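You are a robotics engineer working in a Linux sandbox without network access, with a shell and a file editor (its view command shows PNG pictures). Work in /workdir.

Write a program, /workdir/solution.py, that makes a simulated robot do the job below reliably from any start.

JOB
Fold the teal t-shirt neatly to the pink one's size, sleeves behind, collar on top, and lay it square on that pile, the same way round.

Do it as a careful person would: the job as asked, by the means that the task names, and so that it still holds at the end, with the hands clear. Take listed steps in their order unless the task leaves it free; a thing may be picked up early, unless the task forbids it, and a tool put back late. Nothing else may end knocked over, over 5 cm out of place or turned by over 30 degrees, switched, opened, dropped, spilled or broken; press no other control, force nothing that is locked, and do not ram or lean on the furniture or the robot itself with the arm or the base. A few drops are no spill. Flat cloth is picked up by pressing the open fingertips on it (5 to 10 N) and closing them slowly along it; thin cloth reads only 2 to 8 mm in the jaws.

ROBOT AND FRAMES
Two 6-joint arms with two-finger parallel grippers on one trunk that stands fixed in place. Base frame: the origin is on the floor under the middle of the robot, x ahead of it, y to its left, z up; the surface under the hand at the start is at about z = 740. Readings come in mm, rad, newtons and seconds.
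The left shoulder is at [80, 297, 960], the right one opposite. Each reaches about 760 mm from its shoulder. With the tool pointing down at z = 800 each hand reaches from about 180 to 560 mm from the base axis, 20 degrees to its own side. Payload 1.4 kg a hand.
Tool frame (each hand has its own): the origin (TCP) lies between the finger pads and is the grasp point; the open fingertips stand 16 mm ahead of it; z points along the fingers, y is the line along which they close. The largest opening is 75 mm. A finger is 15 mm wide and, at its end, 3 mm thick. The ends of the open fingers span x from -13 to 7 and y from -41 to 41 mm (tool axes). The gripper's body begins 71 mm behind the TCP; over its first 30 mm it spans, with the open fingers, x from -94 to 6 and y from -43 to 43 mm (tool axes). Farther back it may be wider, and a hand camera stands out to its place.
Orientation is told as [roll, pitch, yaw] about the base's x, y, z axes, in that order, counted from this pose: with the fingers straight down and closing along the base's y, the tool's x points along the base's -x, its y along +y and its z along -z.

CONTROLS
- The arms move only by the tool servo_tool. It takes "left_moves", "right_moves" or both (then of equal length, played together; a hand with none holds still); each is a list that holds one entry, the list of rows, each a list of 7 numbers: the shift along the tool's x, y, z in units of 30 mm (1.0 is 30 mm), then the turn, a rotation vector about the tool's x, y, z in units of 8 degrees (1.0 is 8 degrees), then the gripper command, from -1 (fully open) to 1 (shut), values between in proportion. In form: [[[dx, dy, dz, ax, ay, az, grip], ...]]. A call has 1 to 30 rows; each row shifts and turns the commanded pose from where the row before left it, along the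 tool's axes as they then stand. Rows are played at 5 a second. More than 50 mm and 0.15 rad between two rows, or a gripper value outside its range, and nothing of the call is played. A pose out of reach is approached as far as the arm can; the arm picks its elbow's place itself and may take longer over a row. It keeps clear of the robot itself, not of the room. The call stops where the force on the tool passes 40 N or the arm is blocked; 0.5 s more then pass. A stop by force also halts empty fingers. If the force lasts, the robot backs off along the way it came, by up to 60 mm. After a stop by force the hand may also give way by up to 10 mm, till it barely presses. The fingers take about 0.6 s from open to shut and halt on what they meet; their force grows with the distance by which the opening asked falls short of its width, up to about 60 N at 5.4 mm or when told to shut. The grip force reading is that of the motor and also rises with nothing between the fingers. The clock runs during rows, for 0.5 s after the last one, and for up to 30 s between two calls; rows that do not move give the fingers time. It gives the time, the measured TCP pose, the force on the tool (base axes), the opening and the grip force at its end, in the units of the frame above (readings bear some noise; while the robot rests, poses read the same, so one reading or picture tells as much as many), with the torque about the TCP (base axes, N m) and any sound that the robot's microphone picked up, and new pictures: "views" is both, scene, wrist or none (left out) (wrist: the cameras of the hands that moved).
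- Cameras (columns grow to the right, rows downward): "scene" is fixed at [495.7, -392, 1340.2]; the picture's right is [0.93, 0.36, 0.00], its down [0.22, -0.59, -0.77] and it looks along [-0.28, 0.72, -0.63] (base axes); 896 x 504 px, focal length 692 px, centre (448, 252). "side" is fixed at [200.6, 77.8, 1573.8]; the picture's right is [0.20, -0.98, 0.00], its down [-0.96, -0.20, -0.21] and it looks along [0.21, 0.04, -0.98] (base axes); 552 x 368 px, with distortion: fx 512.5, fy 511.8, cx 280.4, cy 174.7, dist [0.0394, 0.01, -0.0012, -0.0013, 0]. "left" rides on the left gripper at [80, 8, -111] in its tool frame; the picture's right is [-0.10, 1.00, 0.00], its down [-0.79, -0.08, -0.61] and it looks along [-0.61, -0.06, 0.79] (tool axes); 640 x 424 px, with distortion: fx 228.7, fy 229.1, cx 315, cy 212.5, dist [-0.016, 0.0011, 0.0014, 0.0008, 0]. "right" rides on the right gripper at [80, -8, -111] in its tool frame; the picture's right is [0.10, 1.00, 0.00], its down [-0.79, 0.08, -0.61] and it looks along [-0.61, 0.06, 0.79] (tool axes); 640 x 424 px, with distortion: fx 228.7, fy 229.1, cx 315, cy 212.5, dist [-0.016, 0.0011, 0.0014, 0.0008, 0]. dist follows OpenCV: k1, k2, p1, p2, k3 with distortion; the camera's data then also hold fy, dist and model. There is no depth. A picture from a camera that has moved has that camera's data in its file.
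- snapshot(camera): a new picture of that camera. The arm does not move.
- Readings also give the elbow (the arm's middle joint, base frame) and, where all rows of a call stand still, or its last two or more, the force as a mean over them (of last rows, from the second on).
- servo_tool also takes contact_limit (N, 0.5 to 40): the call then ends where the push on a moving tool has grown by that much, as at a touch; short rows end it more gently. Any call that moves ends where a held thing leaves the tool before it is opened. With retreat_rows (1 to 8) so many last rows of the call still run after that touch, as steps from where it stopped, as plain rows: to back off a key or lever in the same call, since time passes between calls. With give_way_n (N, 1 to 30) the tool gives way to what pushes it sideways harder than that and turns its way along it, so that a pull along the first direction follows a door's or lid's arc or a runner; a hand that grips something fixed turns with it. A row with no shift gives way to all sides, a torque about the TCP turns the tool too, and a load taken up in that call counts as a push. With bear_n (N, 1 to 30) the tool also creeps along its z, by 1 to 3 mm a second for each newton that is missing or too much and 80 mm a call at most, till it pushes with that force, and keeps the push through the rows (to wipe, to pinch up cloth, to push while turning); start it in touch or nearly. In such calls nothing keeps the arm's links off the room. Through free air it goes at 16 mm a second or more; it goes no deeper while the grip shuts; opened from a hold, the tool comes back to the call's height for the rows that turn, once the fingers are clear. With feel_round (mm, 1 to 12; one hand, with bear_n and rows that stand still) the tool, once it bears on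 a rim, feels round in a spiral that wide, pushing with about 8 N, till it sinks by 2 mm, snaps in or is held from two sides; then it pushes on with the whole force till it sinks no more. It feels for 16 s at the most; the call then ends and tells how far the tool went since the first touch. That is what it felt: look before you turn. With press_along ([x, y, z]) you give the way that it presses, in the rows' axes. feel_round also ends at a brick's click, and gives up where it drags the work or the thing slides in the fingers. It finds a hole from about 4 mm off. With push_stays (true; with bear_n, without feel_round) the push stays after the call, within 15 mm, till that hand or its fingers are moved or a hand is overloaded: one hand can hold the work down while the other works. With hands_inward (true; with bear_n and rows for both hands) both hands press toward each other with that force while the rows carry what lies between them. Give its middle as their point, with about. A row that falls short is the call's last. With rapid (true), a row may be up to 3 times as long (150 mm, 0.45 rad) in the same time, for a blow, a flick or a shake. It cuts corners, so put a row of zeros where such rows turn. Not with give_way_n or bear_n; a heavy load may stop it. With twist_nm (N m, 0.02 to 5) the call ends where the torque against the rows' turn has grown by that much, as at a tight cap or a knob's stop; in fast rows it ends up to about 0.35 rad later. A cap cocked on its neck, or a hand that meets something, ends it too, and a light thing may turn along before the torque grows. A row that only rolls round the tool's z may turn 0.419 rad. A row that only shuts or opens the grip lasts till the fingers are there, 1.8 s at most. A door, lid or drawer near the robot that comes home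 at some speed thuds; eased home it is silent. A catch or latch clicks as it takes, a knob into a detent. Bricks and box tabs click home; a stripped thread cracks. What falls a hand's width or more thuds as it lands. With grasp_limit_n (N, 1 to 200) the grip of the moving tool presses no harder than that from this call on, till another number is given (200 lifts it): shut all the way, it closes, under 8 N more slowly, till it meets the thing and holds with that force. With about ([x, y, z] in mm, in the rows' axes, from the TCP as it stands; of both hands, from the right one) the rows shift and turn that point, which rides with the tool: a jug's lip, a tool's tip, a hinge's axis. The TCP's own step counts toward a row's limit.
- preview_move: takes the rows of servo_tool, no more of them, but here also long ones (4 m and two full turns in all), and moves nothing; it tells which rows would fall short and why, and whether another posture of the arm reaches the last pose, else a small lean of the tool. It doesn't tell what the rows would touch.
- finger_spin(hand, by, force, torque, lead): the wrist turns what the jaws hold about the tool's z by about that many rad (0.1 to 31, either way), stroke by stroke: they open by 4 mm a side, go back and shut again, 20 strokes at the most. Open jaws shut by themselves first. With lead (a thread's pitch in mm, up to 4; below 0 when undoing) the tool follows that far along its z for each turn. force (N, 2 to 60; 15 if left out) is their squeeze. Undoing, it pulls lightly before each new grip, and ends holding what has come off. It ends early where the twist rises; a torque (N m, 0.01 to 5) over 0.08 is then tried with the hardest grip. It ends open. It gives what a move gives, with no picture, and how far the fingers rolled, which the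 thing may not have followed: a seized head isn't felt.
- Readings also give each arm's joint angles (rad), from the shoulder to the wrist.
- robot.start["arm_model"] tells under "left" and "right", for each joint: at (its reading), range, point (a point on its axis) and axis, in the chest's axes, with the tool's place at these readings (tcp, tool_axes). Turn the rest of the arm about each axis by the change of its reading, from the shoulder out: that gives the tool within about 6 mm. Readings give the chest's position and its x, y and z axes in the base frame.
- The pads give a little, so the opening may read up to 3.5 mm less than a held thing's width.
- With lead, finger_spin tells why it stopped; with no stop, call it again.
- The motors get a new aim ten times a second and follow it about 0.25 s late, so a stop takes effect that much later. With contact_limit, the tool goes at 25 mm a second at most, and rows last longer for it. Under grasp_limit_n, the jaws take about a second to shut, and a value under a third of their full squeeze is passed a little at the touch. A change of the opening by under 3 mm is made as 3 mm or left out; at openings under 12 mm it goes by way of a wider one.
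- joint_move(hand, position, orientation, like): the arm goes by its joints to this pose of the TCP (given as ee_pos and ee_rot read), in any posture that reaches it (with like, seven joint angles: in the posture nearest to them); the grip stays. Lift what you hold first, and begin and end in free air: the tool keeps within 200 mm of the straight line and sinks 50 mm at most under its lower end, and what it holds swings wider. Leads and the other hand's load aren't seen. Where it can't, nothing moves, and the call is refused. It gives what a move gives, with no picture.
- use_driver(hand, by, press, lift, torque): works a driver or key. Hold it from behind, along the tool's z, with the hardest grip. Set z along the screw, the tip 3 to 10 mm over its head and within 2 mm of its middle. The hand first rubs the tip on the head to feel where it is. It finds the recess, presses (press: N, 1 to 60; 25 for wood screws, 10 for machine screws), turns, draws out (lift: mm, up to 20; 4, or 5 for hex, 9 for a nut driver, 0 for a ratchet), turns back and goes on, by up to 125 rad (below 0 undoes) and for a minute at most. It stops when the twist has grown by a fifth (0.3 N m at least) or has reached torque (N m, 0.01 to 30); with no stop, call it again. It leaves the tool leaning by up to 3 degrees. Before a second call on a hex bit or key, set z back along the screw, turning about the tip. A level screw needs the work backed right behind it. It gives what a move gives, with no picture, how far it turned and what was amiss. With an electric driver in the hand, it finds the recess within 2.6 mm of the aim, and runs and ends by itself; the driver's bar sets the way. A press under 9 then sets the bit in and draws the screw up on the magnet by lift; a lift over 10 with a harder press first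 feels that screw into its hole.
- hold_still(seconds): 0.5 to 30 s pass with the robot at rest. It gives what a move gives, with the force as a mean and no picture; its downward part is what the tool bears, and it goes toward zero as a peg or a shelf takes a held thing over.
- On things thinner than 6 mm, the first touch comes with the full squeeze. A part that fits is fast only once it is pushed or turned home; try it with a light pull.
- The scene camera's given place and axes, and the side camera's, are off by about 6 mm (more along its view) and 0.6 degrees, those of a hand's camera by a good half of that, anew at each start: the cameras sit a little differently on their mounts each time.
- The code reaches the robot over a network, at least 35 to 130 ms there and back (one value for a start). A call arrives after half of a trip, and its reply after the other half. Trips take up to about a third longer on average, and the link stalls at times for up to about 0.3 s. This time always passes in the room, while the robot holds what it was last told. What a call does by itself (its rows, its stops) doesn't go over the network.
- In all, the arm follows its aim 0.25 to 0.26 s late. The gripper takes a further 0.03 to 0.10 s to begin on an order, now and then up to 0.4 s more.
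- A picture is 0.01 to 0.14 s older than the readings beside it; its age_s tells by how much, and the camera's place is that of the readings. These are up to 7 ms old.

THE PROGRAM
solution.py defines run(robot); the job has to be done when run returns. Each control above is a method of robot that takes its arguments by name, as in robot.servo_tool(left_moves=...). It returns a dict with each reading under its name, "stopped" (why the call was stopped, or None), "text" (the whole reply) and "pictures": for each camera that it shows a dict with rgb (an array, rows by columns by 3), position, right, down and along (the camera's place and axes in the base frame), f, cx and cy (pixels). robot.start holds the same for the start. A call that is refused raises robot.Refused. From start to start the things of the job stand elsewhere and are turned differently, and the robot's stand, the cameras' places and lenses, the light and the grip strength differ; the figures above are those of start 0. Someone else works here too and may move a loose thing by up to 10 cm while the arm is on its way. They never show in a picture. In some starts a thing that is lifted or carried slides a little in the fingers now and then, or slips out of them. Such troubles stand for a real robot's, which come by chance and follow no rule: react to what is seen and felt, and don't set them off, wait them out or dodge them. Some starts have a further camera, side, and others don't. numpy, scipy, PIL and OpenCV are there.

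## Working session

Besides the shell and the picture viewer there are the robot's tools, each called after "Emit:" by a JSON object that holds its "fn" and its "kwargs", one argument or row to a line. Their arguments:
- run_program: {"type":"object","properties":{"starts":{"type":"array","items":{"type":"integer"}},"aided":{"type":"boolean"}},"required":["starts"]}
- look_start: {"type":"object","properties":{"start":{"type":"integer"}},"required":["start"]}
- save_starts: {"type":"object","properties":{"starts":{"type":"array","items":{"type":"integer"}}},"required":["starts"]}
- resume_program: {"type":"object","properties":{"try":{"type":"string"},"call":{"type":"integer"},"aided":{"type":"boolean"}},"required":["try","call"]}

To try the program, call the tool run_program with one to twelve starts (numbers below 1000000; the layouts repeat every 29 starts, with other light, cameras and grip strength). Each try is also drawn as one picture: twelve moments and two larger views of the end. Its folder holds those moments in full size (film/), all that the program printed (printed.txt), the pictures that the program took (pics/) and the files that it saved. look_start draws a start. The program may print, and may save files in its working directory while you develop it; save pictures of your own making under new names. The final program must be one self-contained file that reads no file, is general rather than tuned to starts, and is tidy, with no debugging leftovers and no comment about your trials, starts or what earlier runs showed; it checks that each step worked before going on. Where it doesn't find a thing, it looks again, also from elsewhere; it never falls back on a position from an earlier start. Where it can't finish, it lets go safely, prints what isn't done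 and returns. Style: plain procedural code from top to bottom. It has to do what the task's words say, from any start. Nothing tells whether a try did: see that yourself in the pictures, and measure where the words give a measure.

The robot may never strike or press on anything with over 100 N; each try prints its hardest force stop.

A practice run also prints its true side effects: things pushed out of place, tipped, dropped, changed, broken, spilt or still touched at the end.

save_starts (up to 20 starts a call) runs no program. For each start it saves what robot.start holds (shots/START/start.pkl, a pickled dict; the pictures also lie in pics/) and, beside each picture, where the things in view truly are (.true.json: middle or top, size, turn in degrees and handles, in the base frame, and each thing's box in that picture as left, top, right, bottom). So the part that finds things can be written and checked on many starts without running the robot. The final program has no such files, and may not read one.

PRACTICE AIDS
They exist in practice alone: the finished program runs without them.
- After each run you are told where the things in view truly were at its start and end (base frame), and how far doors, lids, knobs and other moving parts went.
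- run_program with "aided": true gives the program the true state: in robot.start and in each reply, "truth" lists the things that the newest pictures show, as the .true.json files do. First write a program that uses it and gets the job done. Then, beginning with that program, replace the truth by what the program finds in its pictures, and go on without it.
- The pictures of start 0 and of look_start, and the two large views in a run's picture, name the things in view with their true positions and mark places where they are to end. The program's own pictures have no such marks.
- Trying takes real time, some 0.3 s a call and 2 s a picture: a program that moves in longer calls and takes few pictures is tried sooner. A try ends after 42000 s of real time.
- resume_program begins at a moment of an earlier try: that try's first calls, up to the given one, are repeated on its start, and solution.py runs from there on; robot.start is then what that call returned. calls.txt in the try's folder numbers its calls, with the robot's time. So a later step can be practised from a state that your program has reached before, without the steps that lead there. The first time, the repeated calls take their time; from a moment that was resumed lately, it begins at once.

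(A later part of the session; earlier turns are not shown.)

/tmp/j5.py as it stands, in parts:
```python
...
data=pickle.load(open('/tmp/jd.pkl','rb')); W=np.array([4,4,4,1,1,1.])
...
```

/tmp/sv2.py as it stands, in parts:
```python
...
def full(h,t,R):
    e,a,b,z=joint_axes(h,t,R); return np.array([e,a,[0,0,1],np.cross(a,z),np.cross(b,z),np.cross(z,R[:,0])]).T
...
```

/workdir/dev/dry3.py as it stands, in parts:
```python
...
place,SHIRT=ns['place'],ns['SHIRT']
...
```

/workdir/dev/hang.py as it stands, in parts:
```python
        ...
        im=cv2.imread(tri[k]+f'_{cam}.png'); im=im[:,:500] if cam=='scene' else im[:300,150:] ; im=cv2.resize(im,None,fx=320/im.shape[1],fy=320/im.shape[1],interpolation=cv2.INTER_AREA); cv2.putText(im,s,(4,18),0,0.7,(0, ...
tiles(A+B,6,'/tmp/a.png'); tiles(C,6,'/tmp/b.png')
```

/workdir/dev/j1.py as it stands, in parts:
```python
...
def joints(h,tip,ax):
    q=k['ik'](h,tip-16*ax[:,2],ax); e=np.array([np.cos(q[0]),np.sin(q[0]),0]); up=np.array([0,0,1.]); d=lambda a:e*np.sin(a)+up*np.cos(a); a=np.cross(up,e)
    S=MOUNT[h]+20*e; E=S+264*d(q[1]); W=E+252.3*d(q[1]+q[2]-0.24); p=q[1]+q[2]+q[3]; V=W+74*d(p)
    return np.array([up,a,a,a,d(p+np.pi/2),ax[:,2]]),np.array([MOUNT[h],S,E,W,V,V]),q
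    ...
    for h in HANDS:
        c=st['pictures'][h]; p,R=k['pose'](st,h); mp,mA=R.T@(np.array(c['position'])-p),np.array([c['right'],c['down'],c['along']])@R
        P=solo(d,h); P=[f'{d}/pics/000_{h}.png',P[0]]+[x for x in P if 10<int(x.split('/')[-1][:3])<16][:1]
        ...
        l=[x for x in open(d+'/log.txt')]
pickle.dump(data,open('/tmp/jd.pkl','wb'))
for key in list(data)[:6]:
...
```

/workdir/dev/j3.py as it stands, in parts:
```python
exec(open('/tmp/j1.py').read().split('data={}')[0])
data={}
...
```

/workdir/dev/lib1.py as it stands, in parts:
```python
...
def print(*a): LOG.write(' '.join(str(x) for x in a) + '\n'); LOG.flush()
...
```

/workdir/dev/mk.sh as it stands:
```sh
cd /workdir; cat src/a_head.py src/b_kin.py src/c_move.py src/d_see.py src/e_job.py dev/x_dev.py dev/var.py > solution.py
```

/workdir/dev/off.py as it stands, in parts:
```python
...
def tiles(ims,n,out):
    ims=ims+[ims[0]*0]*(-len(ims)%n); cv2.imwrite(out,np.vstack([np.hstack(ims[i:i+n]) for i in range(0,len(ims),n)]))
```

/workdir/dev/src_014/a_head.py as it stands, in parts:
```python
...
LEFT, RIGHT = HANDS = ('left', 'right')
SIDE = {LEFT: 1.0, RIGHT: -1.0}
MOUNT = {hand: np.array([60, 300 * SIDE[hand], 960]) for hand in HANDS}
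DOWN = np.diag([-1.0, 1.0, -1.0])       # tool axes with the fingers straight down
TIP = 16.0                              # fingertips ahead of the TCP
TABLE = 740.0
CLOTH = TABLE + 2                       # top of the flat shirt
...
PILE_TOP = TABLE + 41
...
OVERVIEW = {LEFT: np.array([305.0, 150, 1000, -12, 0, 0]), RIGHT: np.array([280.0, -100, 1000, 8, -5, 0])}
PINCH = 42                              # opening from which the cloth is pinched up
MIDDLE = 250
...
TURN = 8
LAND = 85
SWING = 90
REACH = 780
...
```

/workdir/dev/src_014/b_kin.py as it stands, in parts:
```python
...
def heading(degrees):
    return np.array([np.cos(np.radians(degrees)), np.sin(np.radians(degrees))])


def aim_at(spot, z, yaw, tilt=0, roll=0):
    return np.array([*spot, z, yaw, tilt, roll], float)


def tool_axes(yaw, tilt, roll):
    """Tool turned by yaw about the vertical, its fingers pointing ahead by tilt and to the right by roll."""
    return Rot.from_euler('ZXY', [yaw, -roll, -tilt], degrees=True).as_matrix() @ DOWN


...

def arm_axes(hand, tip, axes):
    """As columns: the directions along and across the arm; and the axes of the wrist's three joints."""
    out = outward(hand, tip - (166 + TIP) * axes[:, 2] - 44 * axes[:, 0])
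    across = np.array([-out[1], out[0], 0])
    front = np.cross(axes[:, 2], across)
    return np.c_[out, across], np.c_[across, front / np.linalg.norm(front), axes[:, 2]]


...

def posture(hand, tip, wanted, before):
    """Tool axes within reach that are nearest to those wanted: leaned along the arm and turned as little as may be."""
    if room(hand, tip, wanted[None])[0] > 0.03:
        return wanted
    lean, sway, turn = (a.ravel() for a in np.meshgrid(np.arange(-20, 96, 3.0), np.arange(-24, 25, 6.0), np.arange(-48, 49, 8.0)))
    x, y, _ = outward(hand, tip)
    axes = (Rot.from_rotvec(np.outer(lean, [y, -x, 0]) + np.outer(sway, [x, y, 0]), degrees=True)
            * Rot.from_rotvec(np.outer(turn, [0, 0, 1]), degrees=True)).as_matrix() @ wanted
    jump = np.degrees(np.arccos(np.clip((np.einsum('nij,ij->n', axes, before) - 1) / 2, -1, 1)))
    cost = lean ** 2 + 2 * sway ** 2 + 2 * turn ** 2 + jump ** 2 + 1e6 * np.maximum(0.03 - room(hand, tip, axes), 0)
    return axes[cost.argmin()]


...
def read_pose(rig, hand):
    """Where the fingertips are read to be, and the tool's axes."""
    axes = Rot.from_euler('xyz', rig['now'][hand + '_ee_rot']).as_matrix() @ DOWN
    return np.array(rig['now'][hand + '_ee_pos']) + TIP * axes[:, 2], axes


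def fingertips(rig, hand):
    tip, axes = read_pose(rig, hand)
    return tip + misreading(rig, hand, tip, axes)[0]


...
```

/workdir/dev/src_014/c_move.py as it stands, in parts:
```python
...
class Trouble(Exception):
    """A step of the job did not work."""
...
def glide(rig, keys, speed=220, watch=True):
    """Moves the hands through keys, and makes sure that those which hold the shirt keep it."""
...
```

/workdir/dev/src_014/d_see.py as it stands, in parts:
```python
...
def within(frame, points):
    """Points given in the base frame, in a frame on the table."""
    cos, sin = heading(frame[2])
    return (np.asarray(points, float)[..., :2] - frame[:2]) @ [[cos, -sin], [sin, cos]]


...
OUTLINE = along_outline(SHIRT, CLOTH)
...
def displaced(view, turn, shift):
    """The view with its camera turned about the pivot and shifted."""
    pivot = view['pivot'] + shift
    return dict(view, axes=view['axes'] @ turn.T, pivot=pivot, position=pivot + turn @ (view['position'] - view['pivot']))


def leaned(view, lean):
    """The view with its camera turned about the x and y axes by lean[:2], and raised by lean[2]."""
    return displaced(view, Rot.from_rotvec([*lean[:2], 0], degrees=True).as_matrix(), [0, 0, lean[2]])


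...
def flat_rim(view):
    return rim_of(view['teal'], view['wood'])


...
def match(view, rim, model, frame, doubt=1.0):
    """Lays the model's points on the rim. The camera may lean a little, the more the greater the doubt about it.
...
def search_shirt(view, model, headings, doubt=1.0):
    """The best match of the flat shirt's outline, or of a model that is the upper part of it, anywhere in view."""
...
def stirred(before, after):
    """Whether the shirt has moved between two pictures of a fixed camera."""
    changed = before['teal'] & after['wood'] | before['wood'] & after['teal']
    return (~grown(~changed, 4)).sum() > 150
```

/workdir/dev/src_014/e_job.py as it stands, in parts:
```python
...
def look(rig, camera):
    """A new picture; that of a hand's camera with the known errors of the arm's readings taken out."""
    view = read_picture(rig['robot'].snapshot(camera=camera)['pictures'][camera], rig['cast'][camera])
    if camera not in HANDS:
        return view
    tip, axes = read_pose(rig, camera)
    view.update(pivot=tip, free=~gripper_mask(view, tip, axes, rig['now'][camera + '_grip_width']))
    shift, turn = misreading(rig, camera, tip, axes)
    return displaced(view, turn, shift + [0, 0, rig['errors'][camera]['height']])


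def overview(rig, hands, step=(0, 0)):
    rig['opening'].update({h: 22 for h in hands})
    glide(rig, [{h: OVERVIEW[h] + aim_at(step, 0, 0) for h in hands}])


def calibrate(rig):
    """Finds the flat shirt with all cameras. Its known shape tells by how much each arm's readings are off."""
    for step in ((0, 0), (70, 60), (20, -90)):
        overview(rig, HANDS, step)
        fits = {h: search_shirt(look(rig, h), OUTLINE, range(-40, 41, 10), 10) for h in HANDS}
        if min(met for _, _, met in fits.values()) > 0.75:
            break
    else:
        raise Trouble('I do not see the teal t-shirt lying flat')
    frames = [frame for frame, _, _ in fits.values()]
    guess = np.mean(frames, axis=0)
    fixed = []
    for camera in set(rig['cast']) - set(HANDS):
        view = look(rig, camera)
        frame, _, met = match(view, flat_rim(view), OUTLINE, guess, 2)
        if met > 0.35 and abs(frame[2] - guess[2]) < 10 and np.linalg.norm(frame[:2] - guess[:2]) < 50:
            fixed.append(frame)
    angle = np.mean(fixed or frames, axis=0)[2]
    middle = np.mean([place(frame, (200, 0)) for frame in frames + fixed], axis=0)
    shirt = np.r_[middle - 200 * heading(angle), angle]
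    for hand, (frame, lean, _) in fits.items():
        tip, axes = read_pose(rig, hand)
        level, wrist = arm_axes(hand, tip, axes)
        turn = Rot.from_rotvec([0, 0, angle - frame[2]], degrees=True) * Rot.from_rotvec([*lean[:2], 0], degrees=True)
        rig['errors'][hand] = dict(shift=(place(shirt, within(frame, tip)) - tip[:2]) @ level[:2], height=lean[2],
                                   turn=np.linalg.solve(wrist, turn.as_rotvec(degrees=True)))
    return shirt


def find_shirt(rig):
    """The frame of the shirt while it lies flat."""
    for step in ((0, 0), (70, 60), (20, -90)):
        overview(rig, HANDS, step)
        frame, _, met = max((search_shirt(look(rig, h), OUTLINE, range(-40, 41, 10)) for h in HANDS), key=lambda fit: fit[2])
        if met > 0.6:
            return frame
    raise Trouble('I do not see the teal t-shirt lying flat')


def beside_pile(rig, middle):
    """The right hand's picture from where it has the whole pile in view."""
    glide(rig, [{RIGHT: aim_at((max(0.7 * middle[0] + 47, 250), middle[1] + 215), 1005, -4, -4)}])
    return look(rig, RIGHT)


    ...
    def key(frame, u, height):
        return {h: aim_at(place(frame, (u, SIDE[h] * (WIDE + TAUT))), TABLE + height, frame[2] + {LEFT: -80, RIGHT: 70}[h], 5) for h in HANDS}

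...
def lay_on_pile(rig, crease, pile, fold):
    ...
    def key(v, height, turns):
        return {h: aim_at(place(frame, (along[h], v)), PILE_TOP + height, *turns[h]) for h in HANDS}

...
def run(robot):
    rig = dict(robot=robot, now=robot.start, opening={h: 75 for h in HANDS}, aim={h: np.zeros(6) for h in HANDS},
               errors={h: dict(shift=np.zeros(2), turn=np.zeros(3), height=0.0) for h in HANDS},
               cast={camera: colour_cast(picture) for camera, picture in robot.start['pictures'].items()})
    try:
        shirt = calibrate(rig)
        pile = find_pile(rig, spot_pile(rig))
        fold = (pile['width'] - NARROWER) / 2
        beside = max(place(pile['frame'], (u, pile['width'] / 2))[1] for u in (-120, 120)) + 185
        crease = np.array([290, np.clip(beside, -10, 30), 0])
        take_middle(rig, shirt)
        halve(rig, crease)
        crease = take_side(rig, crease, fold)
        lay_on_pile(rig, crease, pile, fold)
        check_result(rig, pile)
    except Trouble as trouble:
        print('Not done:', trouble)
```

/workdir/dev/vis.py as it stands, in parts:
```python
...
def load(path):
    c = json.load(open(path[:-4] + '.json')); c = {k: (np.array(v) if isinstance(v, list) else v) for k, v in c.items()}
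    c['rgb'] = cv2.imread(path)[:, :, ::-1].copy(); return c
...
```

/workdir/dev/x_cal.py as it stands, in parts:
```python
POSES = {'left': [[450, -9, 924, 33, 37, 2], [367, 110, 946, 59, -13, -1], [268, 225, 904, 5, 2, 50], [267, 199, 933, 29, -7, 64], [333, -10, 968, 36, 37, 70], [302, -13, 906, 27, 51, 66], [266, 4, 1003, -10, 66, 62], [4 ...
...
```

```bash
cd /workdir; cat > /tmp/j7.py <<'E'
exec(open('/tmp/j5.py').read().split('for parts in (')[0])
J0=J
def G(h,tip,ax):
    A,P,q=joints(h,tip,ax); Q=np.vstack([A.T,np.cross(A,tip-P).T*np.pi/180]); g=np.array([0,0,-1.])
    com=tip-ax[:,2]*130-25*ax[:,0]
    ms=[(1.2,(P[1]+P[2])/2,1),(1.0,(P[2]+P[3])/2,2),(0.45,P[3],2),(0.4,P[4],3),(0.9,com,5)]
    tq=np.array([sum(m*np.cross(c-P[i],g)@A[i] for m,c,k in ms if k>=i)*9.81/1000 for i in range(6)])
    return Q,tq
def J(h,tip,ax,parts):
    Q,tq=G(h,tip,ax); B=dict(G=(Q*tq)[:,1:5],S=(Q*np.tanh(tq/0.15))[:,3:])
    return np.hstack([B[p] if p in B else J0(h,tip,ax,[p]) for p in parts])
def system(key,parts):
    D=[x for x in data[key] if x[4]>0.9]; return np.vstack([J(key[1],x[0],x[1],parts)*W[:,None] for x in D]),np.concatenate([np.r_[x[2],x[3]]*W for x in D])
if __name__=='__main__':
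  for own,common in ((['q','bs','ts'],[]),(['q','bs','ts'],['G']),(['q','bs','ts'],['G','S']),(['q','bs','ts','tt'],[]),(['q','bs','ts','tt'],['G']),(['q','bs','ts','tt'],['G','S']),(['q','bs','ts','tt','bt'],['G','S']),(['q','bs','ts','tt','len'],['G','S']),(['q','bs','ts','tt','S'],['G'])):
    Ms=[system(k,own) for k in data]; C=[system(k,common)[0] for k in data] if common else None
    from scipy.linalg import block_diag
    M=block_diag(*[m for m,_ in Ms]); y=np.concatenate([y for _,y in Ms])
    if common: M=np.c_[M,np.vstack(C)]
    x=np.linalg.solve(M.T@M+0.1*np.eye(M.shape[1]),M.T@y); n=Ms[0][0].shape[1]
    print(own,common,'rms',np.sqrt((((y-M@x).reshape(-1,6)/W)**2).mean(0)).round(2).tolist(),x[16*n:].round(2).tolist())
    X=x[:16*n].reshape(16,n); print('   mean',X[::2].mean(0),'\n       ',X[1::2].mean(0),'\n   std ',X[::2].std(0),'\n       ',X[1::2].std(0))
E
python3 /tmp/j7.py
```

```text
['q', 'bs', 'ts'] [] rms [0.56, 0.57, 0.45, 2.39, 2.29, 2.38] []
   mean [ 0.3  0.  -0.  -1.3 -0.2  1.2 -7.7 -2.1 -0.8  2.9  0.9 -4.7] 
        [-0.  -0.7  1.8  0.2  0.8  0.9  6.9  2.8 -2.7  1.1 -2.1 -6.3] 
   std  [ 0.4  0.2  0.5  2.   1.1  1.9 10.6  1.5  0.7  4.4  2.2  4.9] 
        [0.4 0.4 0.6 1.9 1.  2.2 7.1 2.1 1.7 3.6 1.5 3.5]
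['q', 'bs', 'ts'] ['G'] rms [0.52, 0.57, 0.46, 2.21, 2.09, 2.08] [0.11, -0.04, 0.54, -0.45]
   mean [ 0.1 -1.2  0.4 -1.2 -0.2  1.  -5.4 -2.6 -1.4  2.8  1.  -4.9] 
        [ 0.  -1.8  1.8  0.3  0.9  1.1  7.1  2.2 -2.6  1.6 -1.6 -5.7] 
   std  [ 0.4  0.2  0.5  2.   1.1  1.9 10.6  1.5  0.8  4.2  2.2  4.8] 
        [0.4 0.4 0.5 1.9 1.  2.2 6.8 2.2 1.4 3.5 1.5 3.3]
['q', 'bs', 'ts'] ['G', 'S'] rms [0.47, 0.56, 0.42, 2.27, 2.09, 2.07] [0.1, -0.05, 0.39, -3.02, -0.01, 0.77, 0.4]
   mean [ 0.2 -1.   0.5 -1.1 -0.3  1.1 -5.5 -2.7 -1.5  3.   0.8 -5.3] 
        [-0.  -1.7  2.2  0.2  0.8  1.1  7.5  2.9 -2.4  1.7 -1.8 -6.1] 
   std  [ 0.4  0.2  0.5  2.   1.2  1.9 10.7  1.5  0.8  4.2  2.2  4.8] 
        [0.4 0.4 0.6 1.9 1.  2.2 6.7 2.1 1.5 3.6 1.5 3.3]
['q', 'bs', 'ts', 'tt'] [] rms [0.43, 0.51, 0.51, 2.39, 2.29, 2.24] []
   mean [ 0.4  0.1 -0.  -1.3 -0.   1.  -7.6 -1.9 -0.5  2.9  1.1 -4.8 -0.4 -0.3  0.2] 
        [ 0.1 -0.6  1.7  0.3  0.8  0.   7.4  2.3 -2.   0.9 -1.3 -6.1 -0.1 -0.3  1. ] 
   std  [ 0.4  0.2  0.5  2.   1.1  1.5 10.6  1.6  0.8  4.4  2.   4.9  0.2  0.2  0.9] 
        [0.5 0.5 0.6 1.8 1.  1.7 6.7 2.4 1.8 3.5 1.6 3.3 0.3 0.2 0.8]
['q', 'bs', 'ts', 'tt'] ['G'] rms [0.44, 0.51, 0.48, 2.22, 2.08, 2.01] [0.1, -0.05, 0.57, -0.57]
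   mean [ 0.2 -1.   0.5 -1.2 -0.2  0.9 -5.7 -2.4 -1.   2.8  1.1 -4.8 -0.2 -0.2  0.1] 
        [ 0.1 -1.5  1.8  0.4  1.   0.3  7.2  1.8 -1.9  1.4 -0.8 -5.4 -0.3 -0.1  0.9] 
   std  [ 0.4  0.2  0.5  2.   1.2  1.5 10.6  1.6  0.9  4.2  1.9  4.8  0.2  0.2  0.9] 
        [0.5 0.4 0.6 1.7 1.  1.7 6.3 2.5 1.5 3.5 1.6 3.2 0.3 0.2 0.8]
['q', 'bs', 'ts', 'tt'] ['G', 'S'] rms [0.4, 0.5, 0.43, 2.28, 2.08, 2.02] [0.08, -0.07, 0.33, -2.57, 0.03, 0.59, 0.45]
   mean [ 0.2 -0.8  0.5 -1.1 -0.2  0.9 -5.7 -2.4 -1.1  2.9  1.  -5.2 -0.2 -0.2  0.2] 
        [ 0.1 -1.4  2.1  0.3  0.9  0.3  7.6  2.4 -1.9  1.5 -0.9 -5.9 -0.2 -0.1  1. ] 
   std  [ 0.4  0.2  0.5  2.   1.2  1.5 10.7  1.6  0.8  4.3  2.   4.8  0.2  0.2  0.9] 
        [0.5 0.4 0.6 1.8 1.  1.7 6.4 2.4 1.6 3.5 1.6 3.2 0.3 0.2 0.8]
['q', 'bs', 'ts', 'tt', 'bt'] ['G', 'S'] rms [0.41, 0.28, 0.25, 2.06, 2.17, 1.67] [0.1, -0.02, 0.55, 0.36, -0.02, 0.12, 0.02]
   mean [ 0.1 -0.1  0.5 -1.3 -0.   0.7 -5.3 -1.5 -1.   3.2  0.9 -4.2 -0.2  0.  -0.  -0.1 -1.2  0.1] 
        [ 0.1 -0.6  1.8  0.2  0.4  0.3  7.7  0.6 -0.7  0.6 -1.5 -4.  -0.3  0.1  1.4 -0.  -1.5  0.1] 
   std  [ 0.2  0.3  0.5  2.   1.2  1.5 10.6  1.9  1.1  4.3  2.   5.   0.2  0.2  0.8  0.2  0.3  0.2] 
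        [0.2 0.5 0.5 1.8 1.1 1.6 6.2 2.6 1.4 3.4 1.6 3.  0.2 0.2 0.8 0.2 0.3 0.2]
['q', 'bs', 'ts', 'tt', 'len'] ['G', 'S'] rms [0.38, 0.43, 0.42, 2.1, 1.84, 1.5] [0.02, -0.09, -0.35, -2.57, 0.21, 0.72, 0.7]
   mean [ 0.3  0.1  0.3 -1.1 -0.1  1.  -6.  -3.1 -3.4  3.5  1.1 -4.  -0.3 -0.3  0.2 -0.9 -1.1 -4.8 -0.6] 
        [-0.  -0.1  2.  -0.4  0.9  0.5  3.2 -1.7 -0.7  2.9 -0.1 -0.4 -0.  -0.1  0.6  1.4  4.9 -7.5  2.5] 
   std  [0.4 0.3 0.5 2.  1.1 1.5 9.8 1.9 1.3 4.2 2.1 5.3 0.2 0.2 0.9 1.1 2.3 1.4 0.8] 
        [0.5 0.9 1.  1.7 1.1 1.6 6.3 2.2 1.4 3.3 1.8 2.8 0.3 0.2 1.  2.1 1.2 3.  1.3]
['q', 'bs', 'ts', 'tt', 'S'] ['G'] rms [0.42, 0.44, 0.41, 2.24, 2.05, 2.02] [0.09, -0.07, 0.29, -2.39]
   mean [ 0.2 -0.9  0.5 -1.1 -0.2  0.9 -5.6 -2.5 -1.4  2.8  1.  -5.3 -0.2 -0.2  0.1  0.1  0.5  0.2] 
        [ 0.2 -1.5  2.1  0.3  0.9  0.3  8.3  2.4 -2.   1.1 -1.2 -5.9 -0.1 -0.2  1.2 -0.1  0.5  1.2] 
   std  [ 0.5  0.2  0.5  2.   1.2  1.5 10.6  1.5  1.4  4.2  2.   4.9  0.2  0.2  0.9  0.1  0.1  0.3] 
        [0.6 0.5 0.6 1.8 1.  1.7 5.8 2.6 1.2 3.3 1.5 3.2 0.2 0.2 1.  0.1 0.1 0.6]
```

```bash
cd /workdir; cat > /tmp/j8.py <<'E'
__name__='x'; exec(open('/tmp/j7.py').read()); import itertools
exec(open('/workdir/dev/x_cal.py').read().split('def _run')[0])
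parts=['q','bs','ts']; SIG=np.array([2,1,1.5,2.5,1.5,2.5, 15,10,4, 4,3,6.]); NO=np.array([.5,.5,.5,2.3,2.3,2.3])
TG={LEFT:[(310,-225,1181,0,12,82),(310,-370,1020,-10,20,90),(310,-290,880,-8,8,62),(310,-210,800,-8,6,40),(480,305,740,-80,0,0),(315,115,740,-8,8,0),(290,160,760,-80,5,0)],
    RIGHT:[(480,-225,1181,25,52,-15),(480,-370,1020,25,48,-15),(480,-290,880,25,22,-20),(480,-210,800,25,12,-10),(480,-5,740,70,5,0),(485,115,740,25,10,0),(290,-150,760,70,5,0)]}
for h in HANDS:
    keys=[k_ for k_ in data if k_[1]==h]; T=np.vstack([J(h,np.array(t[:3],float),tool_axes(*t[3:]),parts)[3:] for t in TG[h]]); T[:,9:]=0
    Js={k_:[J(h,x[0],x[1],parts)/NO[:,None] for x in data[k_]] for k_ in keys}; Y={k_:[np.r_[x[2],x[3]]/NO for x in data[k_]] for k_ in keys}
    mets=np.array([[x[4] for x in data[k_]] for k_ in keys]); print(h,'min met',mets.min(0).round(2).tolist())
    def fit(k_,S):
        M=np.vstack([Js[k_][i] for i in S]); C=np.linalg.inv(M.T@M+np.diag(SIG**-2)); return C@M.T@np.concatenate([Y[k_][i] for i in S]),C
    good=[i for i in range(14) if mets[:,i].min()>0.88]; full={k_:fit(k_,good)[0] for k_ in keys}
    for n in (0,2,3,4):
        R=[]
        for S in itertools.combinations(good[1:],n):
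            S=(0,)+S; e=np.array([T@(fit(k_,S)[0]-full[k_]) for k_ in keys]); R.append((np.sqrt((e**2).mean()),np.sqrt(np.trace(T@fit(keys[0],S)[1]@T.T)/len(T)),np.abs(e).max(),e[:,2].std(),S))
        for r in sorted(R,key=lambda r:r[0]+r[1])[:4]: print('  ',np.array(r[:4]),r[4],[POSES[h][i-1] for i in r[4][1:]])
E
python3 /tmp/j8.py
```

```text
left min met [0.97, 0.94, 0.88, 0.92, 0.9, 0.96, 0.38, 0.85, 0.9, 0.98, 0.98, 0.86, 1.0, 1.0]
   [ 5.8  6.6 14.2  4.5] (0,) []
   [1.8 2.9 5.6 1.9] (0, 5, 13) [[333, -10, 968, 36, 37, 70], [290, 320, 1050, 4, 48, -61]]
   [1.7 3.  4.2 1.3] (0, 5, 9) [[333, -10, 968, 36, 37, 70], [290, 280, 1009, -74, 27, -47]]
   [1.7 3.  4.9 1. ] (0, 8, 13) [[458, 320, 936, -91, -5, 1], [290, 320, 1050, 4, 48, -61]]
   [1.6 3.2 3.9 1.4] (0, 5, 8) [[333, -10, 968, 36, 37, 70], [458, 320, 936, -91, -5, 1]]
   [1.1 2.4 3.4 0.9] (0, 3, 8, 12) [[268, 225, 904, 5, 2, 50], [458, 320, 936, -91, -5, 1], [380, 300, 1052, -27, 56, -65]]
   [1.2 2.5 3.6 0.9] (0, 1, 8, 13) [[450, -9, 924, 33, 37, 2], [458, 320, 936, -91, -5, 1], [290, 320, 1050, 4, 48, -61]]
   [1.3 2.3 5.1 1.7] (0, 2, 3, 5) [[367, 110, 946, 59, -13, -1], [268, 225, 904, 5, 2, 50], [333, -10, 968, 36, 37, 70]]
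   [1.4 2.3 4.6 1. ] (0, 2, 4, 5) [[367, 110, 946, 59, -13, -1], [267, 199, 933, 29, -7, 64], [333, -10, 968, 36, 37, 70]]
   [1.  2.  2.5 0.8] (0, 2, 4, 5, 13) [[367, 110, 946, 59, -13, -1], [267, 199, 933, 29, -7, 64], [333, -10, 968, 36, 37, 70], [290, 320, 1050, 4, 48, -61]]
   [1.  2.1 3.  1.2] (0, 1, 3, 5, 9) [[450, -9, 924, 33, 37, 2], [268, 225, 904, 5, 2, 50], [333, -10, 968, 36, 37, 70], [290, 280, 1009, -74, 27, -47]]
   [1.1 2.  3.9 1.6] (0, 2, 3, 5, 13) [[367, 110, 946, 59, -13, -1], [268, 225, 904, 5, 2, 50], [333, -10, 968, 36, 37, 70], [290, 320, 1050, 4, 48, -61]]
   [0.8 2.2 2.  1. ] (0, 1, 3, 9, 12) [[450, -9, 924, 33, 37, 2], [268, 225, 904, 5, 2, 50], [290, 280, 1009, -74, 27, -47], [380, 300, 1052, -27, 56, -65]]Traceback (most recent call last):
  File "/tmp/j8.py", line 7, in <module>
    keys=[k_ for k_ in data if k_[1]==h]; T=np.vstack([J(h,np.array(t[:3],float),tool_axes(*t[3:]),parts)[3:] for t in TG[h]]); T[:,9:]=0
                                                       ~^^^^^^^^^^^^^^^^^^^^^^^^^^^^^^^^^^^^^^^^^^^^^^^^^
  File "<string>", line 10, in J
  File "<string>", line 4, in G
  File "<string>", line 6, in joints
TypeError: 'NoneType' object is not subscriptable
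```

```bash
cd /workdir; python3 - <<'E'
s=open('src/b_kin.py').read()
a=s.index('def arm_axes'); b=s.index('def posture')
new='''def arm_angles(hand, tip, axes):
    """For each of these tool axes with the fingertips at tip: the arm's angles from the shoulder out, and its stretch."""
    x, z = axes[:, :, 0], axes[:, :, 2]
    wrist = tip + axes @ WRIST - MOUNT[hand]
    turn = np.arctan2(wrist[:, 1], wrist[:, 0])
    out = np.c_[np.cos(turn), np.sin(turn), 0 * turn]
    sideways = np.arcsin(np.clip(np.cross(out, z)[:, 2], -1, 1))
    pitch = np.arctan2((z * out).sum(1), z[:, 2]) % (2 * np.pi)
    ahead = (wrist * out).sum(1) - LINKS[0] - LINKS[3] * np.sin(pitch)
    up = wrist[:, 2] - LINKS[3] * np.cos(pitch)
    stretch = (ahead ** 2 + up ** 2 - LINKS[1] ** 2 - LINKS[2] ** 2) / (2 * LINKS[1] * LINKS[2])
    bend = np.arccos(np.clip(stretch, -1, 1))
    shoulder = np.arctan2(ahead, up) - np.arctan2(LINKS[2] * np.sin(bend), LINKS[1] + LINKS[2] * np.cos(bend))
    front = np.cos(pitch)[:, None] * out - np.sin(pitch)[:, None] * UP
    roll = np.arctan2((np.cross(front, x) * z).sum(1), (front * x).sum(1))
    return np.array([turn, shoulder, bend, pitch - shoulder - bend, sideways, roll, stretch])


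def effects(hand, tip, axes):
    """How each error of an arm turns (rows 0 to 2) and shifts (rows 3 to 5) its hand's camera about the fingertips.

    The errors are those of its six joints, of the place of the whole arm, and of the camera's place on the gripper.
    """
    turn, *bends = arm_angles(hand, tip, axes[None])[:4, 0]
    out, across = np.array([[np.cos(turn), np.sin(turn), 0], [-np.sin(turn), np.cos(turn), 0]])
    links = [np.sin(slope) * out + np.cos(slope) * UP for slope in (np.pi / 2, *np.cumsum(bends))]
    points = MOUNT[hand] + np.cumsum([0 * UP, *(LINKS[:, None] * links), 0 * UP], axis=0)
    pins = np.array([UP, across, across, across, np.cross(across, links[3]), axes[:, 2]])
    return np.block([[pins.T, np.zeros((3, 6))], [np.radians(np.cross(pins, tip - points)).T, np.eye(3), axes]])


def misreading(rig, hand, tip, axes):
    """The shift and the turn that take a pose of the fingertips as it is read to the true one."""
    twist = effects(hand, tip, axes)[:, :9] @ rig['errors'][hand][:9]
    return twist[3:], Rot.from_rotvec(twist[:3], degrees=True).as_matrix()


def room(hand, tip, axes):
    """How far (about in rad) each of these tool axes, with the fingertips at tip, is from the arm's limits."""
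    _, _, bend, nod, sideways, roll, stretch = arm_angles(hand, tip, axes)
    joints = [3 * (0.97 - stretch), 2.76 - bend, 1.5 - abs(nod - 0.24), 1.45 - abs(sideways), 2.0 - abs(roll)]
    bulk = np.array([[80, 0, -127], [-75, 20, -101], [-75, -20, -101], [-10, 25, -101], [-10, -25, -101]])
    points = tip + np.einsum('nij,kj->nki', axes, bulk)
    stand = np.maximum(points[..., 0] - 182, points[..., 2] - 865) - [8, 31, 31, 23, 23]
    return np.min(joints + [stand.min(1) / 100], axis=0)


'''
open('src/b_kin.py','w').write(s[:a]+new+s[b:])
s=open('src/a_head.py').read()
s=s.replace("DOWN = np.diag","LINKS = np.array([20, 264, 252.3, 74])   # from the mount to the shoulder, the elbow, the wrist's first and its second joint\nUP = np.array([0, 0, 1.0])\nDOWN = np.diag")
s=s.replace("TABLE = 740.0","WRIST = np.array([-44, 0, -166 - TIP])  # from the fingertips, in the tool's axes\nTABLE = 740.0")
open('src/a_head.py','w').write(s)
E
cat > /tmp/t.py <<'E'
__name__='x'; exec(open('/tmp/j7.py').read())
for x in data[8,'left'][:4]: print(np.abs(J('left',x[0],x[1],['q','bs','ts'])-effects('left',x[0],x[1])).max())
E
python3 /tmp/t.py; sed -i 's/^parts=/J=lambda h,t,a,p:effects(h,t,a)\nparts=/' /tmp/j8.py; python3 /tmp/j8.py | tail -14
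```

```text
1.4432899320127035e-15
1.7763568394002505e-15
2.1649348980190553e-15
3.552713678800501e-15
   [1.  2.1 3.  1.2] (0, 1, 3, 5, 9) [[450, -9, 924, 33, 37, 2], [268, 225, 904, 5, 2, 50], [333, -10, 968, 36, 37, 70], [290, 280, 1009, -74, 27, -47]]
   [1.1 2.  3.9 1.6] (0, 2, 3, 5, 13) [[367, 110, 946, 59, -13, -1], [268, 225, 904, 5, 2, 50], [333, -10, 968, 36, 37, 70], [290, 320, 1050, 4, 48, -61]]
   [0.8 2.2 2.  1. ] (0, 1, 3, 9, 12) [[450, -9, 924, 33, 37, 2], [268, 225, 904, 5, 2, 50], [290, 280, 1009, -74, 27, -47], [380, 300, 1052, -27, 56, -65]]
right min met [1.0, 0.9, 0.75, 0.28, 1.0, 0.83, 1.0, 0.84, 0.26, 0.54, 0.43, 0.35, 1.0, 0.58]
   [ 5.9  5.9 13.   1.4] (0,) []
   [1.7 3.  3.7 0.5] (0, 4, 12) [[310, 130, 989, -18, 44, -68], [287, -44, 910, 79, -10, 3]]
   [1.8 3.2 4.  0.5] (0, 1, 4) [[337, -134, 923, -12, -15, -8], [310, 130, 989, -18, 44, -68]]
   [1.8 3.5 5.3 0.6] (0, 4, 6) [[310, 130, 989, -18, 44, -68], [310, 130, 921, -30, 1, -26]]
   [2.9 3.9 6.9 1.4] (0, 1, 6) [[337, -134, 923, -12, -15, -8], [310, 130, 921, -30, 1, -26]]
   [0.5 2.6 1.3 0.2] (0, 1, 4, 12) [[337, -134, 923, -12, -15, -8], [310, 130, 989, -18, 44, -68], [287, -44, 910, 79, -10, 3]]
   [1.2 2.8 2.7 0.4] (0, 4, 6, 12) [[310, 130, 989, -18, 44, -68], [310, 130, 921, -30, 1, -26], [287, -44, 910, 79, -10, 3]]
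   [1.5 3.1 3.7 0.4] (0, 1, 4, 6) [[337, -134, 923, -12, -15, -8], [310, 130, 989, -18, 44, -68], [310, 130, 921, -30, 1, -26]]
   [2.5 3.3 6.3 1.4] (0, 1, 6, 12) [[337, -134, 923, -12, -15, -8], [310, 130, 921, -30, 1, -26], [287, -44, 910, 79, -10, 3]]
   [0.  2.5 0.  0. ] (0, 1, 4, 6, 12) [[337, -134, 923, -12, -15, -8], [310, 130, 989, -18, 44, -68], [310, 130, 921, -30, 1, -26], [287, -44, 910, 79, -10, 3]]
```

```bash
cd /workdir; cat > /tmp/t.py <<'E'
exec(open('/tmp/j1.py').read().split('data={}')[0])
data=pickle.load(open('/tmp/jd.pkl','rb'))
for k_,D in data.items(): print(k_,[round(float(x[4]),2) for x in D])
ims=[cv2.resize(r['pictures'][h]['rgb'][:,:,::-1],None,fx=0.42,fy=0.42,interpolation=cv2.INTER_AREA) for h,r in pickle.load(open('/workdir/runs/015_start13/cal.pkl','rb'))]
for i,im in enumerate(ims): cv2.putText(im,str(i%14),(4,18),0,0.7,(0,255,255),2)
tiles(ims,7,'/tmp/a.png')
E
python3 /tmp/t.py
```

```text
(4, 'left') [1.0, 0.99, 1.0, 0.92, 0.9, 1.0, 0.46, 0.97, 0.9, 1.0, 1.0, 1.0, 1.0, 1.0]
(4, 'right') [1.0, 1.0, 0.88, 0.46, 1.0, 1.0, 1.0, 0.84, 0.44, 0.69, 0.62, 0.44, 1.0, 0.87]
(8, 'left') [1.0, 0.94, 1.0, 1.0, 0.98, 0.96, 0.55, 0.87, 1.0, 1.0, 1.0, 1.0, 1.0, 1.0]
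(8, 'right') [1.0, 1.0, 1.0, 0.52, 1.0, 0.99, 1.0, 1.0, 0.37, 0.6, 0.78, 0.64, 1.0, 0.84]
(9, 'left') [1.0, 1.0, 1.0, 1.0, 0.97, 0.97, 0.43, 0.96, 1.0, 0.99, 1.0, 1.0, 1.0, 1.0]
(9, 'right') [1.0, 1.0, 1.0, 0.28, 1.0, 0.91, 1.0, 0.99, 0.26, 0.54, 0.56, 0.44, 1.0, 0.78]
(11, 'left') [0.97, 0.98, 0.88, 0.98, 1.0, 1.0, 0.63, 0.97, 0.97, 0.99, 1.0, 0.86, 1.0, 1.0]
(11, 'right') [1.0, 0.9, 0.75, 0.52, 1.0, 0.98, 1.0, 0.99, 0.48, 0.64, 0.53, 0.49, 1.0, 0.58]
(13, 'left') [1.0, 1.0, 1.0, 1.0, 1.0, 0.97, 0.38, 0.88, 1.0, 1.0, 1.0, 1.0, 1.0, 1.0]
(13, 'right') [1.0, 0.99, 0.99, 0.42, 1.0, 0.97, 1.0, 0.99, 0.34, 0.54, 0.43, 0.35, 1.0, 0.89]
(17, 'left') [1.0, 1.0, 1.0, 1.0, 1.0, 1.0, 0.68, 0.98, 1.0, 0.98, 0.99, 0.98, 1.0, 1.0]
(17, 'right') [1.0, 1.0, 0.96, 0.4, 1.0, 0.83, 1.0, 1.0, 0.51, 0.59, 0.66, 0.43, 1.0, 0.86]
(22, 'left') [1.0, 1.0, 1.0, 1.0, 1.0, 0.98, 0.62, 0.96, 1.0, 1.0, 0.99, 1.0, 1.0, 1.0]
(22, 'right') [1.0, 1.0, 1.0, 0.48, 1.0, 0.99, 1.0, 1.0, 0.52, 0.79, 0.89, 0.81, 1.0, 0.95]
(27, 'left') [1.0, 0.99, 1.0, 1.0, 0.97, 0.99, 0.61, 0.85, 1.0, 1.0, 0.98, 0.99, 1.0, 1.0]
(27, 'right') [1.0, 1.0, 1.0, 0.54, 1.0, 0.99, 1.0, 1.0, 0.5, 0.66, 0.81, 0.86, 1.0, 0.93]
```

View /tmp/a.png

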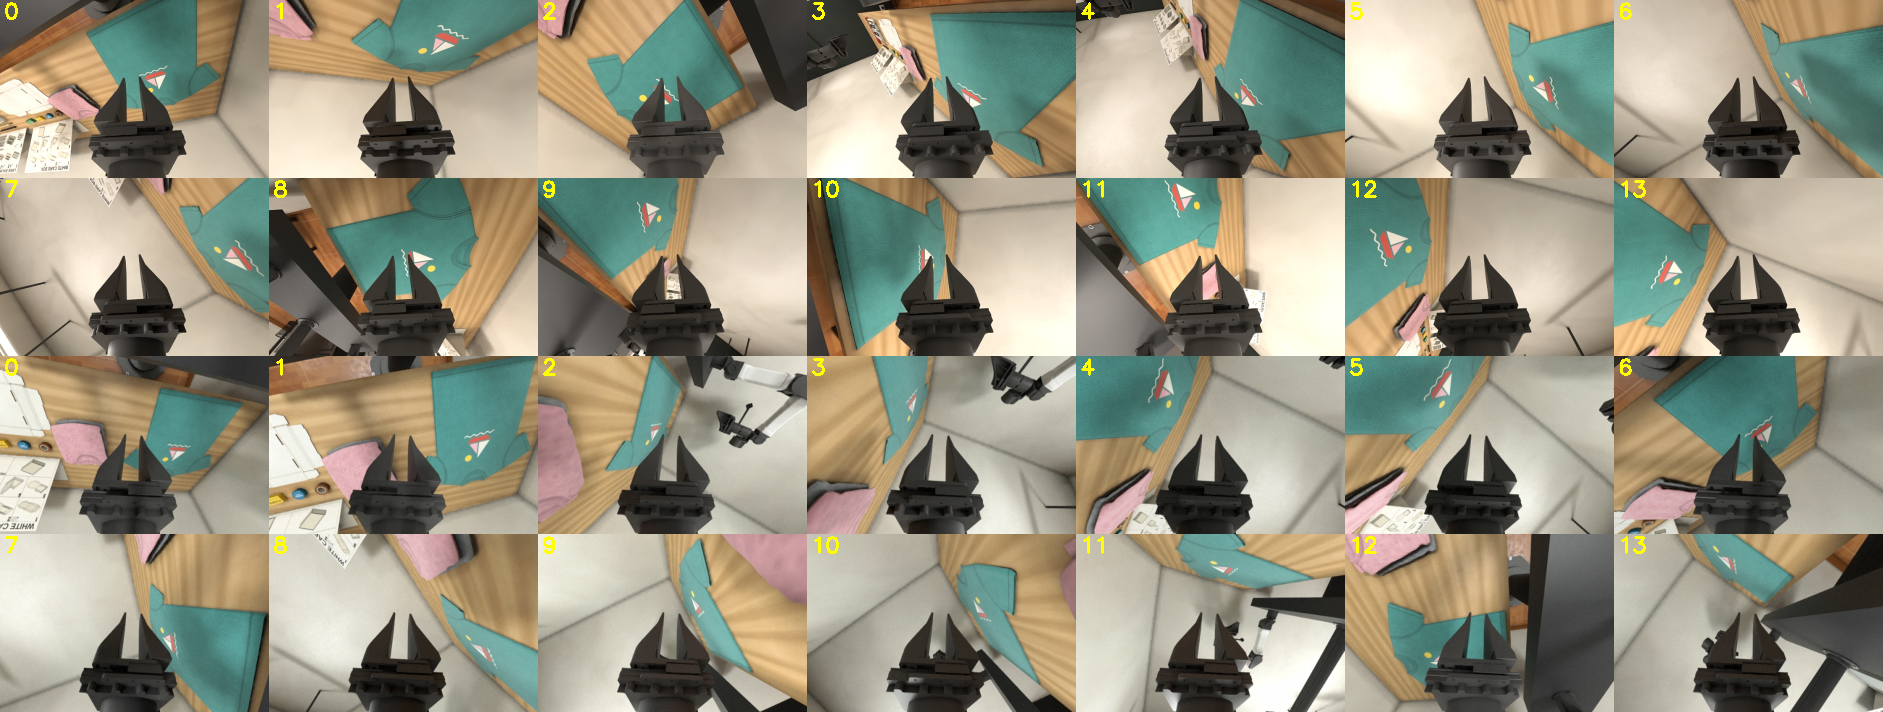

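```bash
cd /workdir; python3 - <<'E'
s=open('src/e_job.py').read()
s=s.replace("""    return displaced(view, turn, shift + [0, 0, rig['errors'][camera]['height']])
""","""    return displaced(dict(view, position=view['position'] + axes @ rig['errors'][camera][9:]), turn, shift)
""")
a=s.index('def calibrate'); b=s.index('def find_shirt')
new='''def find_shirt(rig, doubt=1.0):
    """The frame of the shirt while it lies flat, as all the cameras that see it agree on it."""
    for step in ((0, 0), (70, 60), (20, -90)):
        overview(rig, HANDS, step)
        fits = [search_shirt(look(rig, h), OUTLINE, range(-40, 41, 10), doubt) for h in HANDS]
        frames = [frame for frame, _, met in fits if met > 0.7]
        if frames:
            return np.mean(frames, axis=0)
    raise Trouble('I do not see the teal t-shirt lying flat')


def learn_errors(rig, hand, shirt):
    """The hand looks at the flat shirt from several sides. Its known shape tells by how much the arm's readings are off."""
    rig['errors'][hand] = np.zeros(len(ERROR_SIZES))
    spread, good = np.diag(ERROR_SIZES ** 2), 0
    for aim in [OVERVIEW[hand], *SURVEY[hand]]:
        glide(rig, [{hand: aim}])
        view = look(rig, hand)
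        frame, lean = shirt, np.zeros(3)
        for _ in range(2):
            frame, more, met = match(leaned(view, lean), flat_rim(view), OUTLINE, frame, 30)
            lean += more
        if met > 0.75:
            turn = Rot.from_rotvec([0, 0, shirt[2] - frame[2]], degrees=True) * Rot.from_rotvec([*lean[:2], 0], degrees=True)
            twist = np.r_[turn.as_rotvec(degrees=True), place(shirt, within(frame, view['pivot'])) - view['pivot'][:2], lean[2]]
            effect = effects(hand, *read_pose(rig, hand))
            gain = spread @ effect.T @ np.linalg.inv(effect @ spread @ effect.T + np.diag(VIEW_NOISE ** 2))
            rig['errors'][hand] += gain @ twist
            spread, good = spread - gain @ effect @ spread, good + 1
    glide(rig, [{hand: OVERVIEW[hand]}, {hand: ASIDE[hand]}])
    return good >= 3


def calibrate(rig):
    """Finds the flat shirt, and by it the errors of both arms' readings."""
    for _ in range(3):
        before = look(rig, 'scene')
        shirt = find_shirt(rig, 10)
        frame, _, met = match(before, flat_rim(before), OUTLINE, shirt, 2)
        if met > 0.35 and abs(frame[2] - shirt[2]) < 10 and np.linalg.norm(frame[:2] - shirt[:2]) < 50:
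            shirt = np.r_[(place(frame, (200, 0)) + place(shirt, (200, 0))) / 2 - 200 * heading(frame[2]), frame[2]]
        glide(rig, [{RIGHT: ASIDE[RIGHT]}])
        if all([learn_errors(rig, h, shirt) for h in HANDS]) and not stirred(before, look(rig, 'scene')):
            return shirt
    raise Trouble('I could not get my bearings from the teal t-shirt')


'''
c=s.index('def beside_pile')
s=s[:a]+new+s[c:]
s=s.replace("errors={h: dict(shift=np.zeros(2), turn=np.zeros(3), height=0.0) for h in HANDS}","errors={h: np.zeros(len(ERROR_SIZES)) for h in HANDS}")
s=s.replace("""        return {h: aim_at(place(frame, (along[h], v)), PILE_TOP + height, *turns[h]) for h in HANDS}""","""        return {h: aim_at(place(frame, (along[h], v)), PILE_TOP + height - SIDE[h] * RISE / 2 * min(height / 200, 1), *turns[h]) for h in HANDS}""")
open('src/e_job.py','w').write(s)
s=open('src/a_head.py').read()
s=s.replace("PINCH = 42","""ASIDE = {LEFT: np.array([260.0, 350, 1000, 0, 0, 0]), RIGHT: np.array([260.0, -420, 1000, 0, 0, 0])}
SURVEY = {LEFT: [(367, 110, 946, 59, -13, -1), (333, -10, 968, 36, 37, 70), (267, 199, 933, 29, -7, 64),
                 (290, 280, 1009, -74, 27, -47), (290, 320, 1050, 4, 48, -61)],
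          RIGHT: [(337, -134, 923, -12, -15, -8), (310, 130, 989, -18, 44, -68), (263, -27, 943, 36, 35, 67), (287, -44, 910, 79, -10, 3)]}
ERROR_SIZES = np.array([2, 1, 1.5, 2.5, 1.5, 2.5, 15, 10, 4, 4, 3, 6])
VIEW_NOISE = np.array([0.5, 0.5, 0.5, 2.3, 2.3, 2.3])
RISE = 0
PINCH = 42""").replace("LAND = 85","LAND = 93").replace("SWING = 90","SWING = 66")
open('src/a_head.py','w').write(s)
E
cat dev/dry3.py; ls /tmp/dry
```

```text
"""Dry run with drawn pictures: code paths, row limits, reach, rough clearance."""
import sys, os, pickle, json, traceback, numpy as np, cv2
from scipy.spatial.transform import Rotation as Rot
os.environ['DRY']=sys.argv[1]
ns={}; exec(open('/workdir/solution.py').read(), ns)
k={}
for f in ('base','kin','clear'): exec(open(f'/workdir/dev/{f}.py').read(),k)
place,SHIRT=ns['place'],ns['SHIRT']
def col(t,g): return tuple(float(x) for x in ((g+6)*np.exp([t[0],0,t[1]])-6))
def rect(a,b): return np.array([(-a,-b),(a,-b),(a,b),(-a,b)],float)
class Fake:
    class Refused(Exception): pass
    def __init__(s,n):
        s.start=pickle.load(open(f'/workdir/shots/{n}/start.pkl','rb')); T={t['name']:t for t in json.load(open(f'/workdir/shots/{n}/pics/000_scene.true.json'))['things']+json.load(open(f'/workdir/shots/{n}/pics/000_right.true.json'))['things']}
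        t=T['teal t-shirt']; oc=np.array(t['own_corners'])[:,:2]; o=(oc[0]+oc[1])/2; u=np.array(t['neck'][:2])-o
        s.teal=(place(np.r_[o,np.degrees(np.arctan2(u[1],u[0]))],SHIRT),742); p=T['folded pink t-shirt']; s.pile=np.r_[p['centre'][:2],(p['yaw']+90+90)%180-90]
        s.wall=s.teal[0][:,1].max()+10; s.r=dict(s.start); s.r['text']=''; s.mount={}; s.worst={}
        for h in ('left','right'):
            c=s.start['pictures'][h]; p,R=k['pose'](s.start,h); s.mount[h]=(R.T@(np.array(c['position'])-p),np.array([c['right'],c['down'],c['along']])@R)
        s.start['pictures']={c:s.draw(c) for c in s.start['pictures']}
    def draw(s,camera):
        c=dict(s.start['pictures'][camera]); c['dist']=[0]*5
        if camera in s.mount:
            p,R=k['pose'](s.r,camera); c['position']=p+R@s.mount[camera][0]; c['right'],c['down'],c['along']=s.mount[camera][1]@R.T
        A=np.array([c['right'],c['down'],c['along']]); H,W=c['rgb'].shape[:2]; im=np.zeros((H,W,3),np.uint8); im[:]=col((.18,-.3),140)
        yy,xx=np.mgrid[:H,:W]; rays=np.dstack([(xx-c['cx'])/c['f'],(yy-c['cy'])/c.get('fy',c['f']),np.ones((H,W))])@A
        for (poly,z),t in sorted((((place(s.pile,rect(122,107.5)),771),(.25,.06)),(s.teal,(-.57,-.02))),key=lambda a:a[0][1]):
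            P=np.array(c['position'])+rays*((z-c['position'][2])/np.minimum(rays[...,2:],-1e-3)); m=np.zeros((1600,2000),np.uint8); cv2.fillPoly(m,[((poly+[0,1000])[:,::-1]).round().astype(np.int32)],1)
            im[m[np.clip(P[...,0].round(),0,1599).astype(int),np.clip(P[...,1].round()+1000,0,1999).astype(int)]>0]=col(t,130)
        c['rgb']=im; return c
    def snapshot(s,camera):
        return dict(s.r,pictures={camera:s.draw(camera)})
    def preview_move(s,**kw): return dict(text='')
    def hold_still(s,**kw): return s.r
    def servo_tool(s,**kw):
        r=dict(s.r); st=ns['stage'](); P={}; json.dumps(kw); n=len((kw.get('left_moves') or kw.get('right_moves'))[0]); assert 0<n<=30
        for h in('left','right'):
            p,R=k['pose'](r,h); P[h]=[(p,R)]*n
            if h+'_moves' not in kw: continue
            rows=np.array(kw[h+'_moves'][0]); assert len(rows)==n; P[h]=[]
            for row in rows:
                assert np.linalg.norm(row[:3])*30<=50 and np.linalg.norm(row[3:6])*np.radians(8)<=0.15, (st,row)
                p=p+R@row[:3]*30; R=R@Rot.from_rotvec(row[3:6]*np.radians(8)).as_matrix(); P[h].append((p,R))
            if 'bear_n' in kw: p[2]=742-16*R[2,2]
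            r[h+'_ee_pos']=p.tolist(); r[h+'_ee_rot']=Rot.from_matrix(R@k['R0']).as_euler('xyz').tolist(); r[h+'_grip_width']=max(2.5,(1-row[6])*37.5)
        hands=[h for h in P if h+'_moves' in kw]
        g=[k['arm_gap'](a,b) for a,b in zip(P['left'],P['right'])]; m={h[0]:round(float(min(k['margin'](h,*x) for x in P[h])),2) for h in hands}; b={h[0]:round(min(k['body_gap'](h,*x) for x in P[h])) for h in hands}
        w=max(k['wall_y']('left',*x) for x in P['left']); lean={h[0]:round(np.degrees(np.arccos(np.clip(-P[h][-1][1][2,2],-1,1)))) for h in hands}
        bad=min(g)<25 or min(m.values())<-0.01 or min(b.values())<0 or w>s.wall
        if bad or len(sys.argv)>2: print(sys.argv[1],'%-28s rows %d gap %.0f@%d'%(st,n,min(g),np.argmin(g)),'margin',m,'body',b,'wall %.0f'%w,'lean',lean,'<<<' if bad else '')
        fr=sys._getframe()
        loc={}
        while fr: loc.setdefault(fr.f_code.co_name,fr.f_locals); fr=fr.f_back
        if st.startswith('halve'): s.teal=(place(loc['halve']['crease'],np.array([(0,182)]+[(u-253,v) for u,v in SHIRT if u>253]+[(0,-182)])),744)
        if st=='take_side' and hands==['left']: s.teal=(s.teal[0]+[-8,20],744)
        if st.startswith('lay_on_pile/let_go'): s.teal=(place(s.pile,rect(122,107)),792)
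        r['clock']+=n*0.2+0.6; r['pictures']={}; s.r=r; return r
f=Fake(int(sys.argv[1])%29); ns['run'](f); print(sys.argv[1],'time %.0f'%f.r['clock'])
0
1
10
12
16
19
2
21
22
24
26
7
log.txt
```

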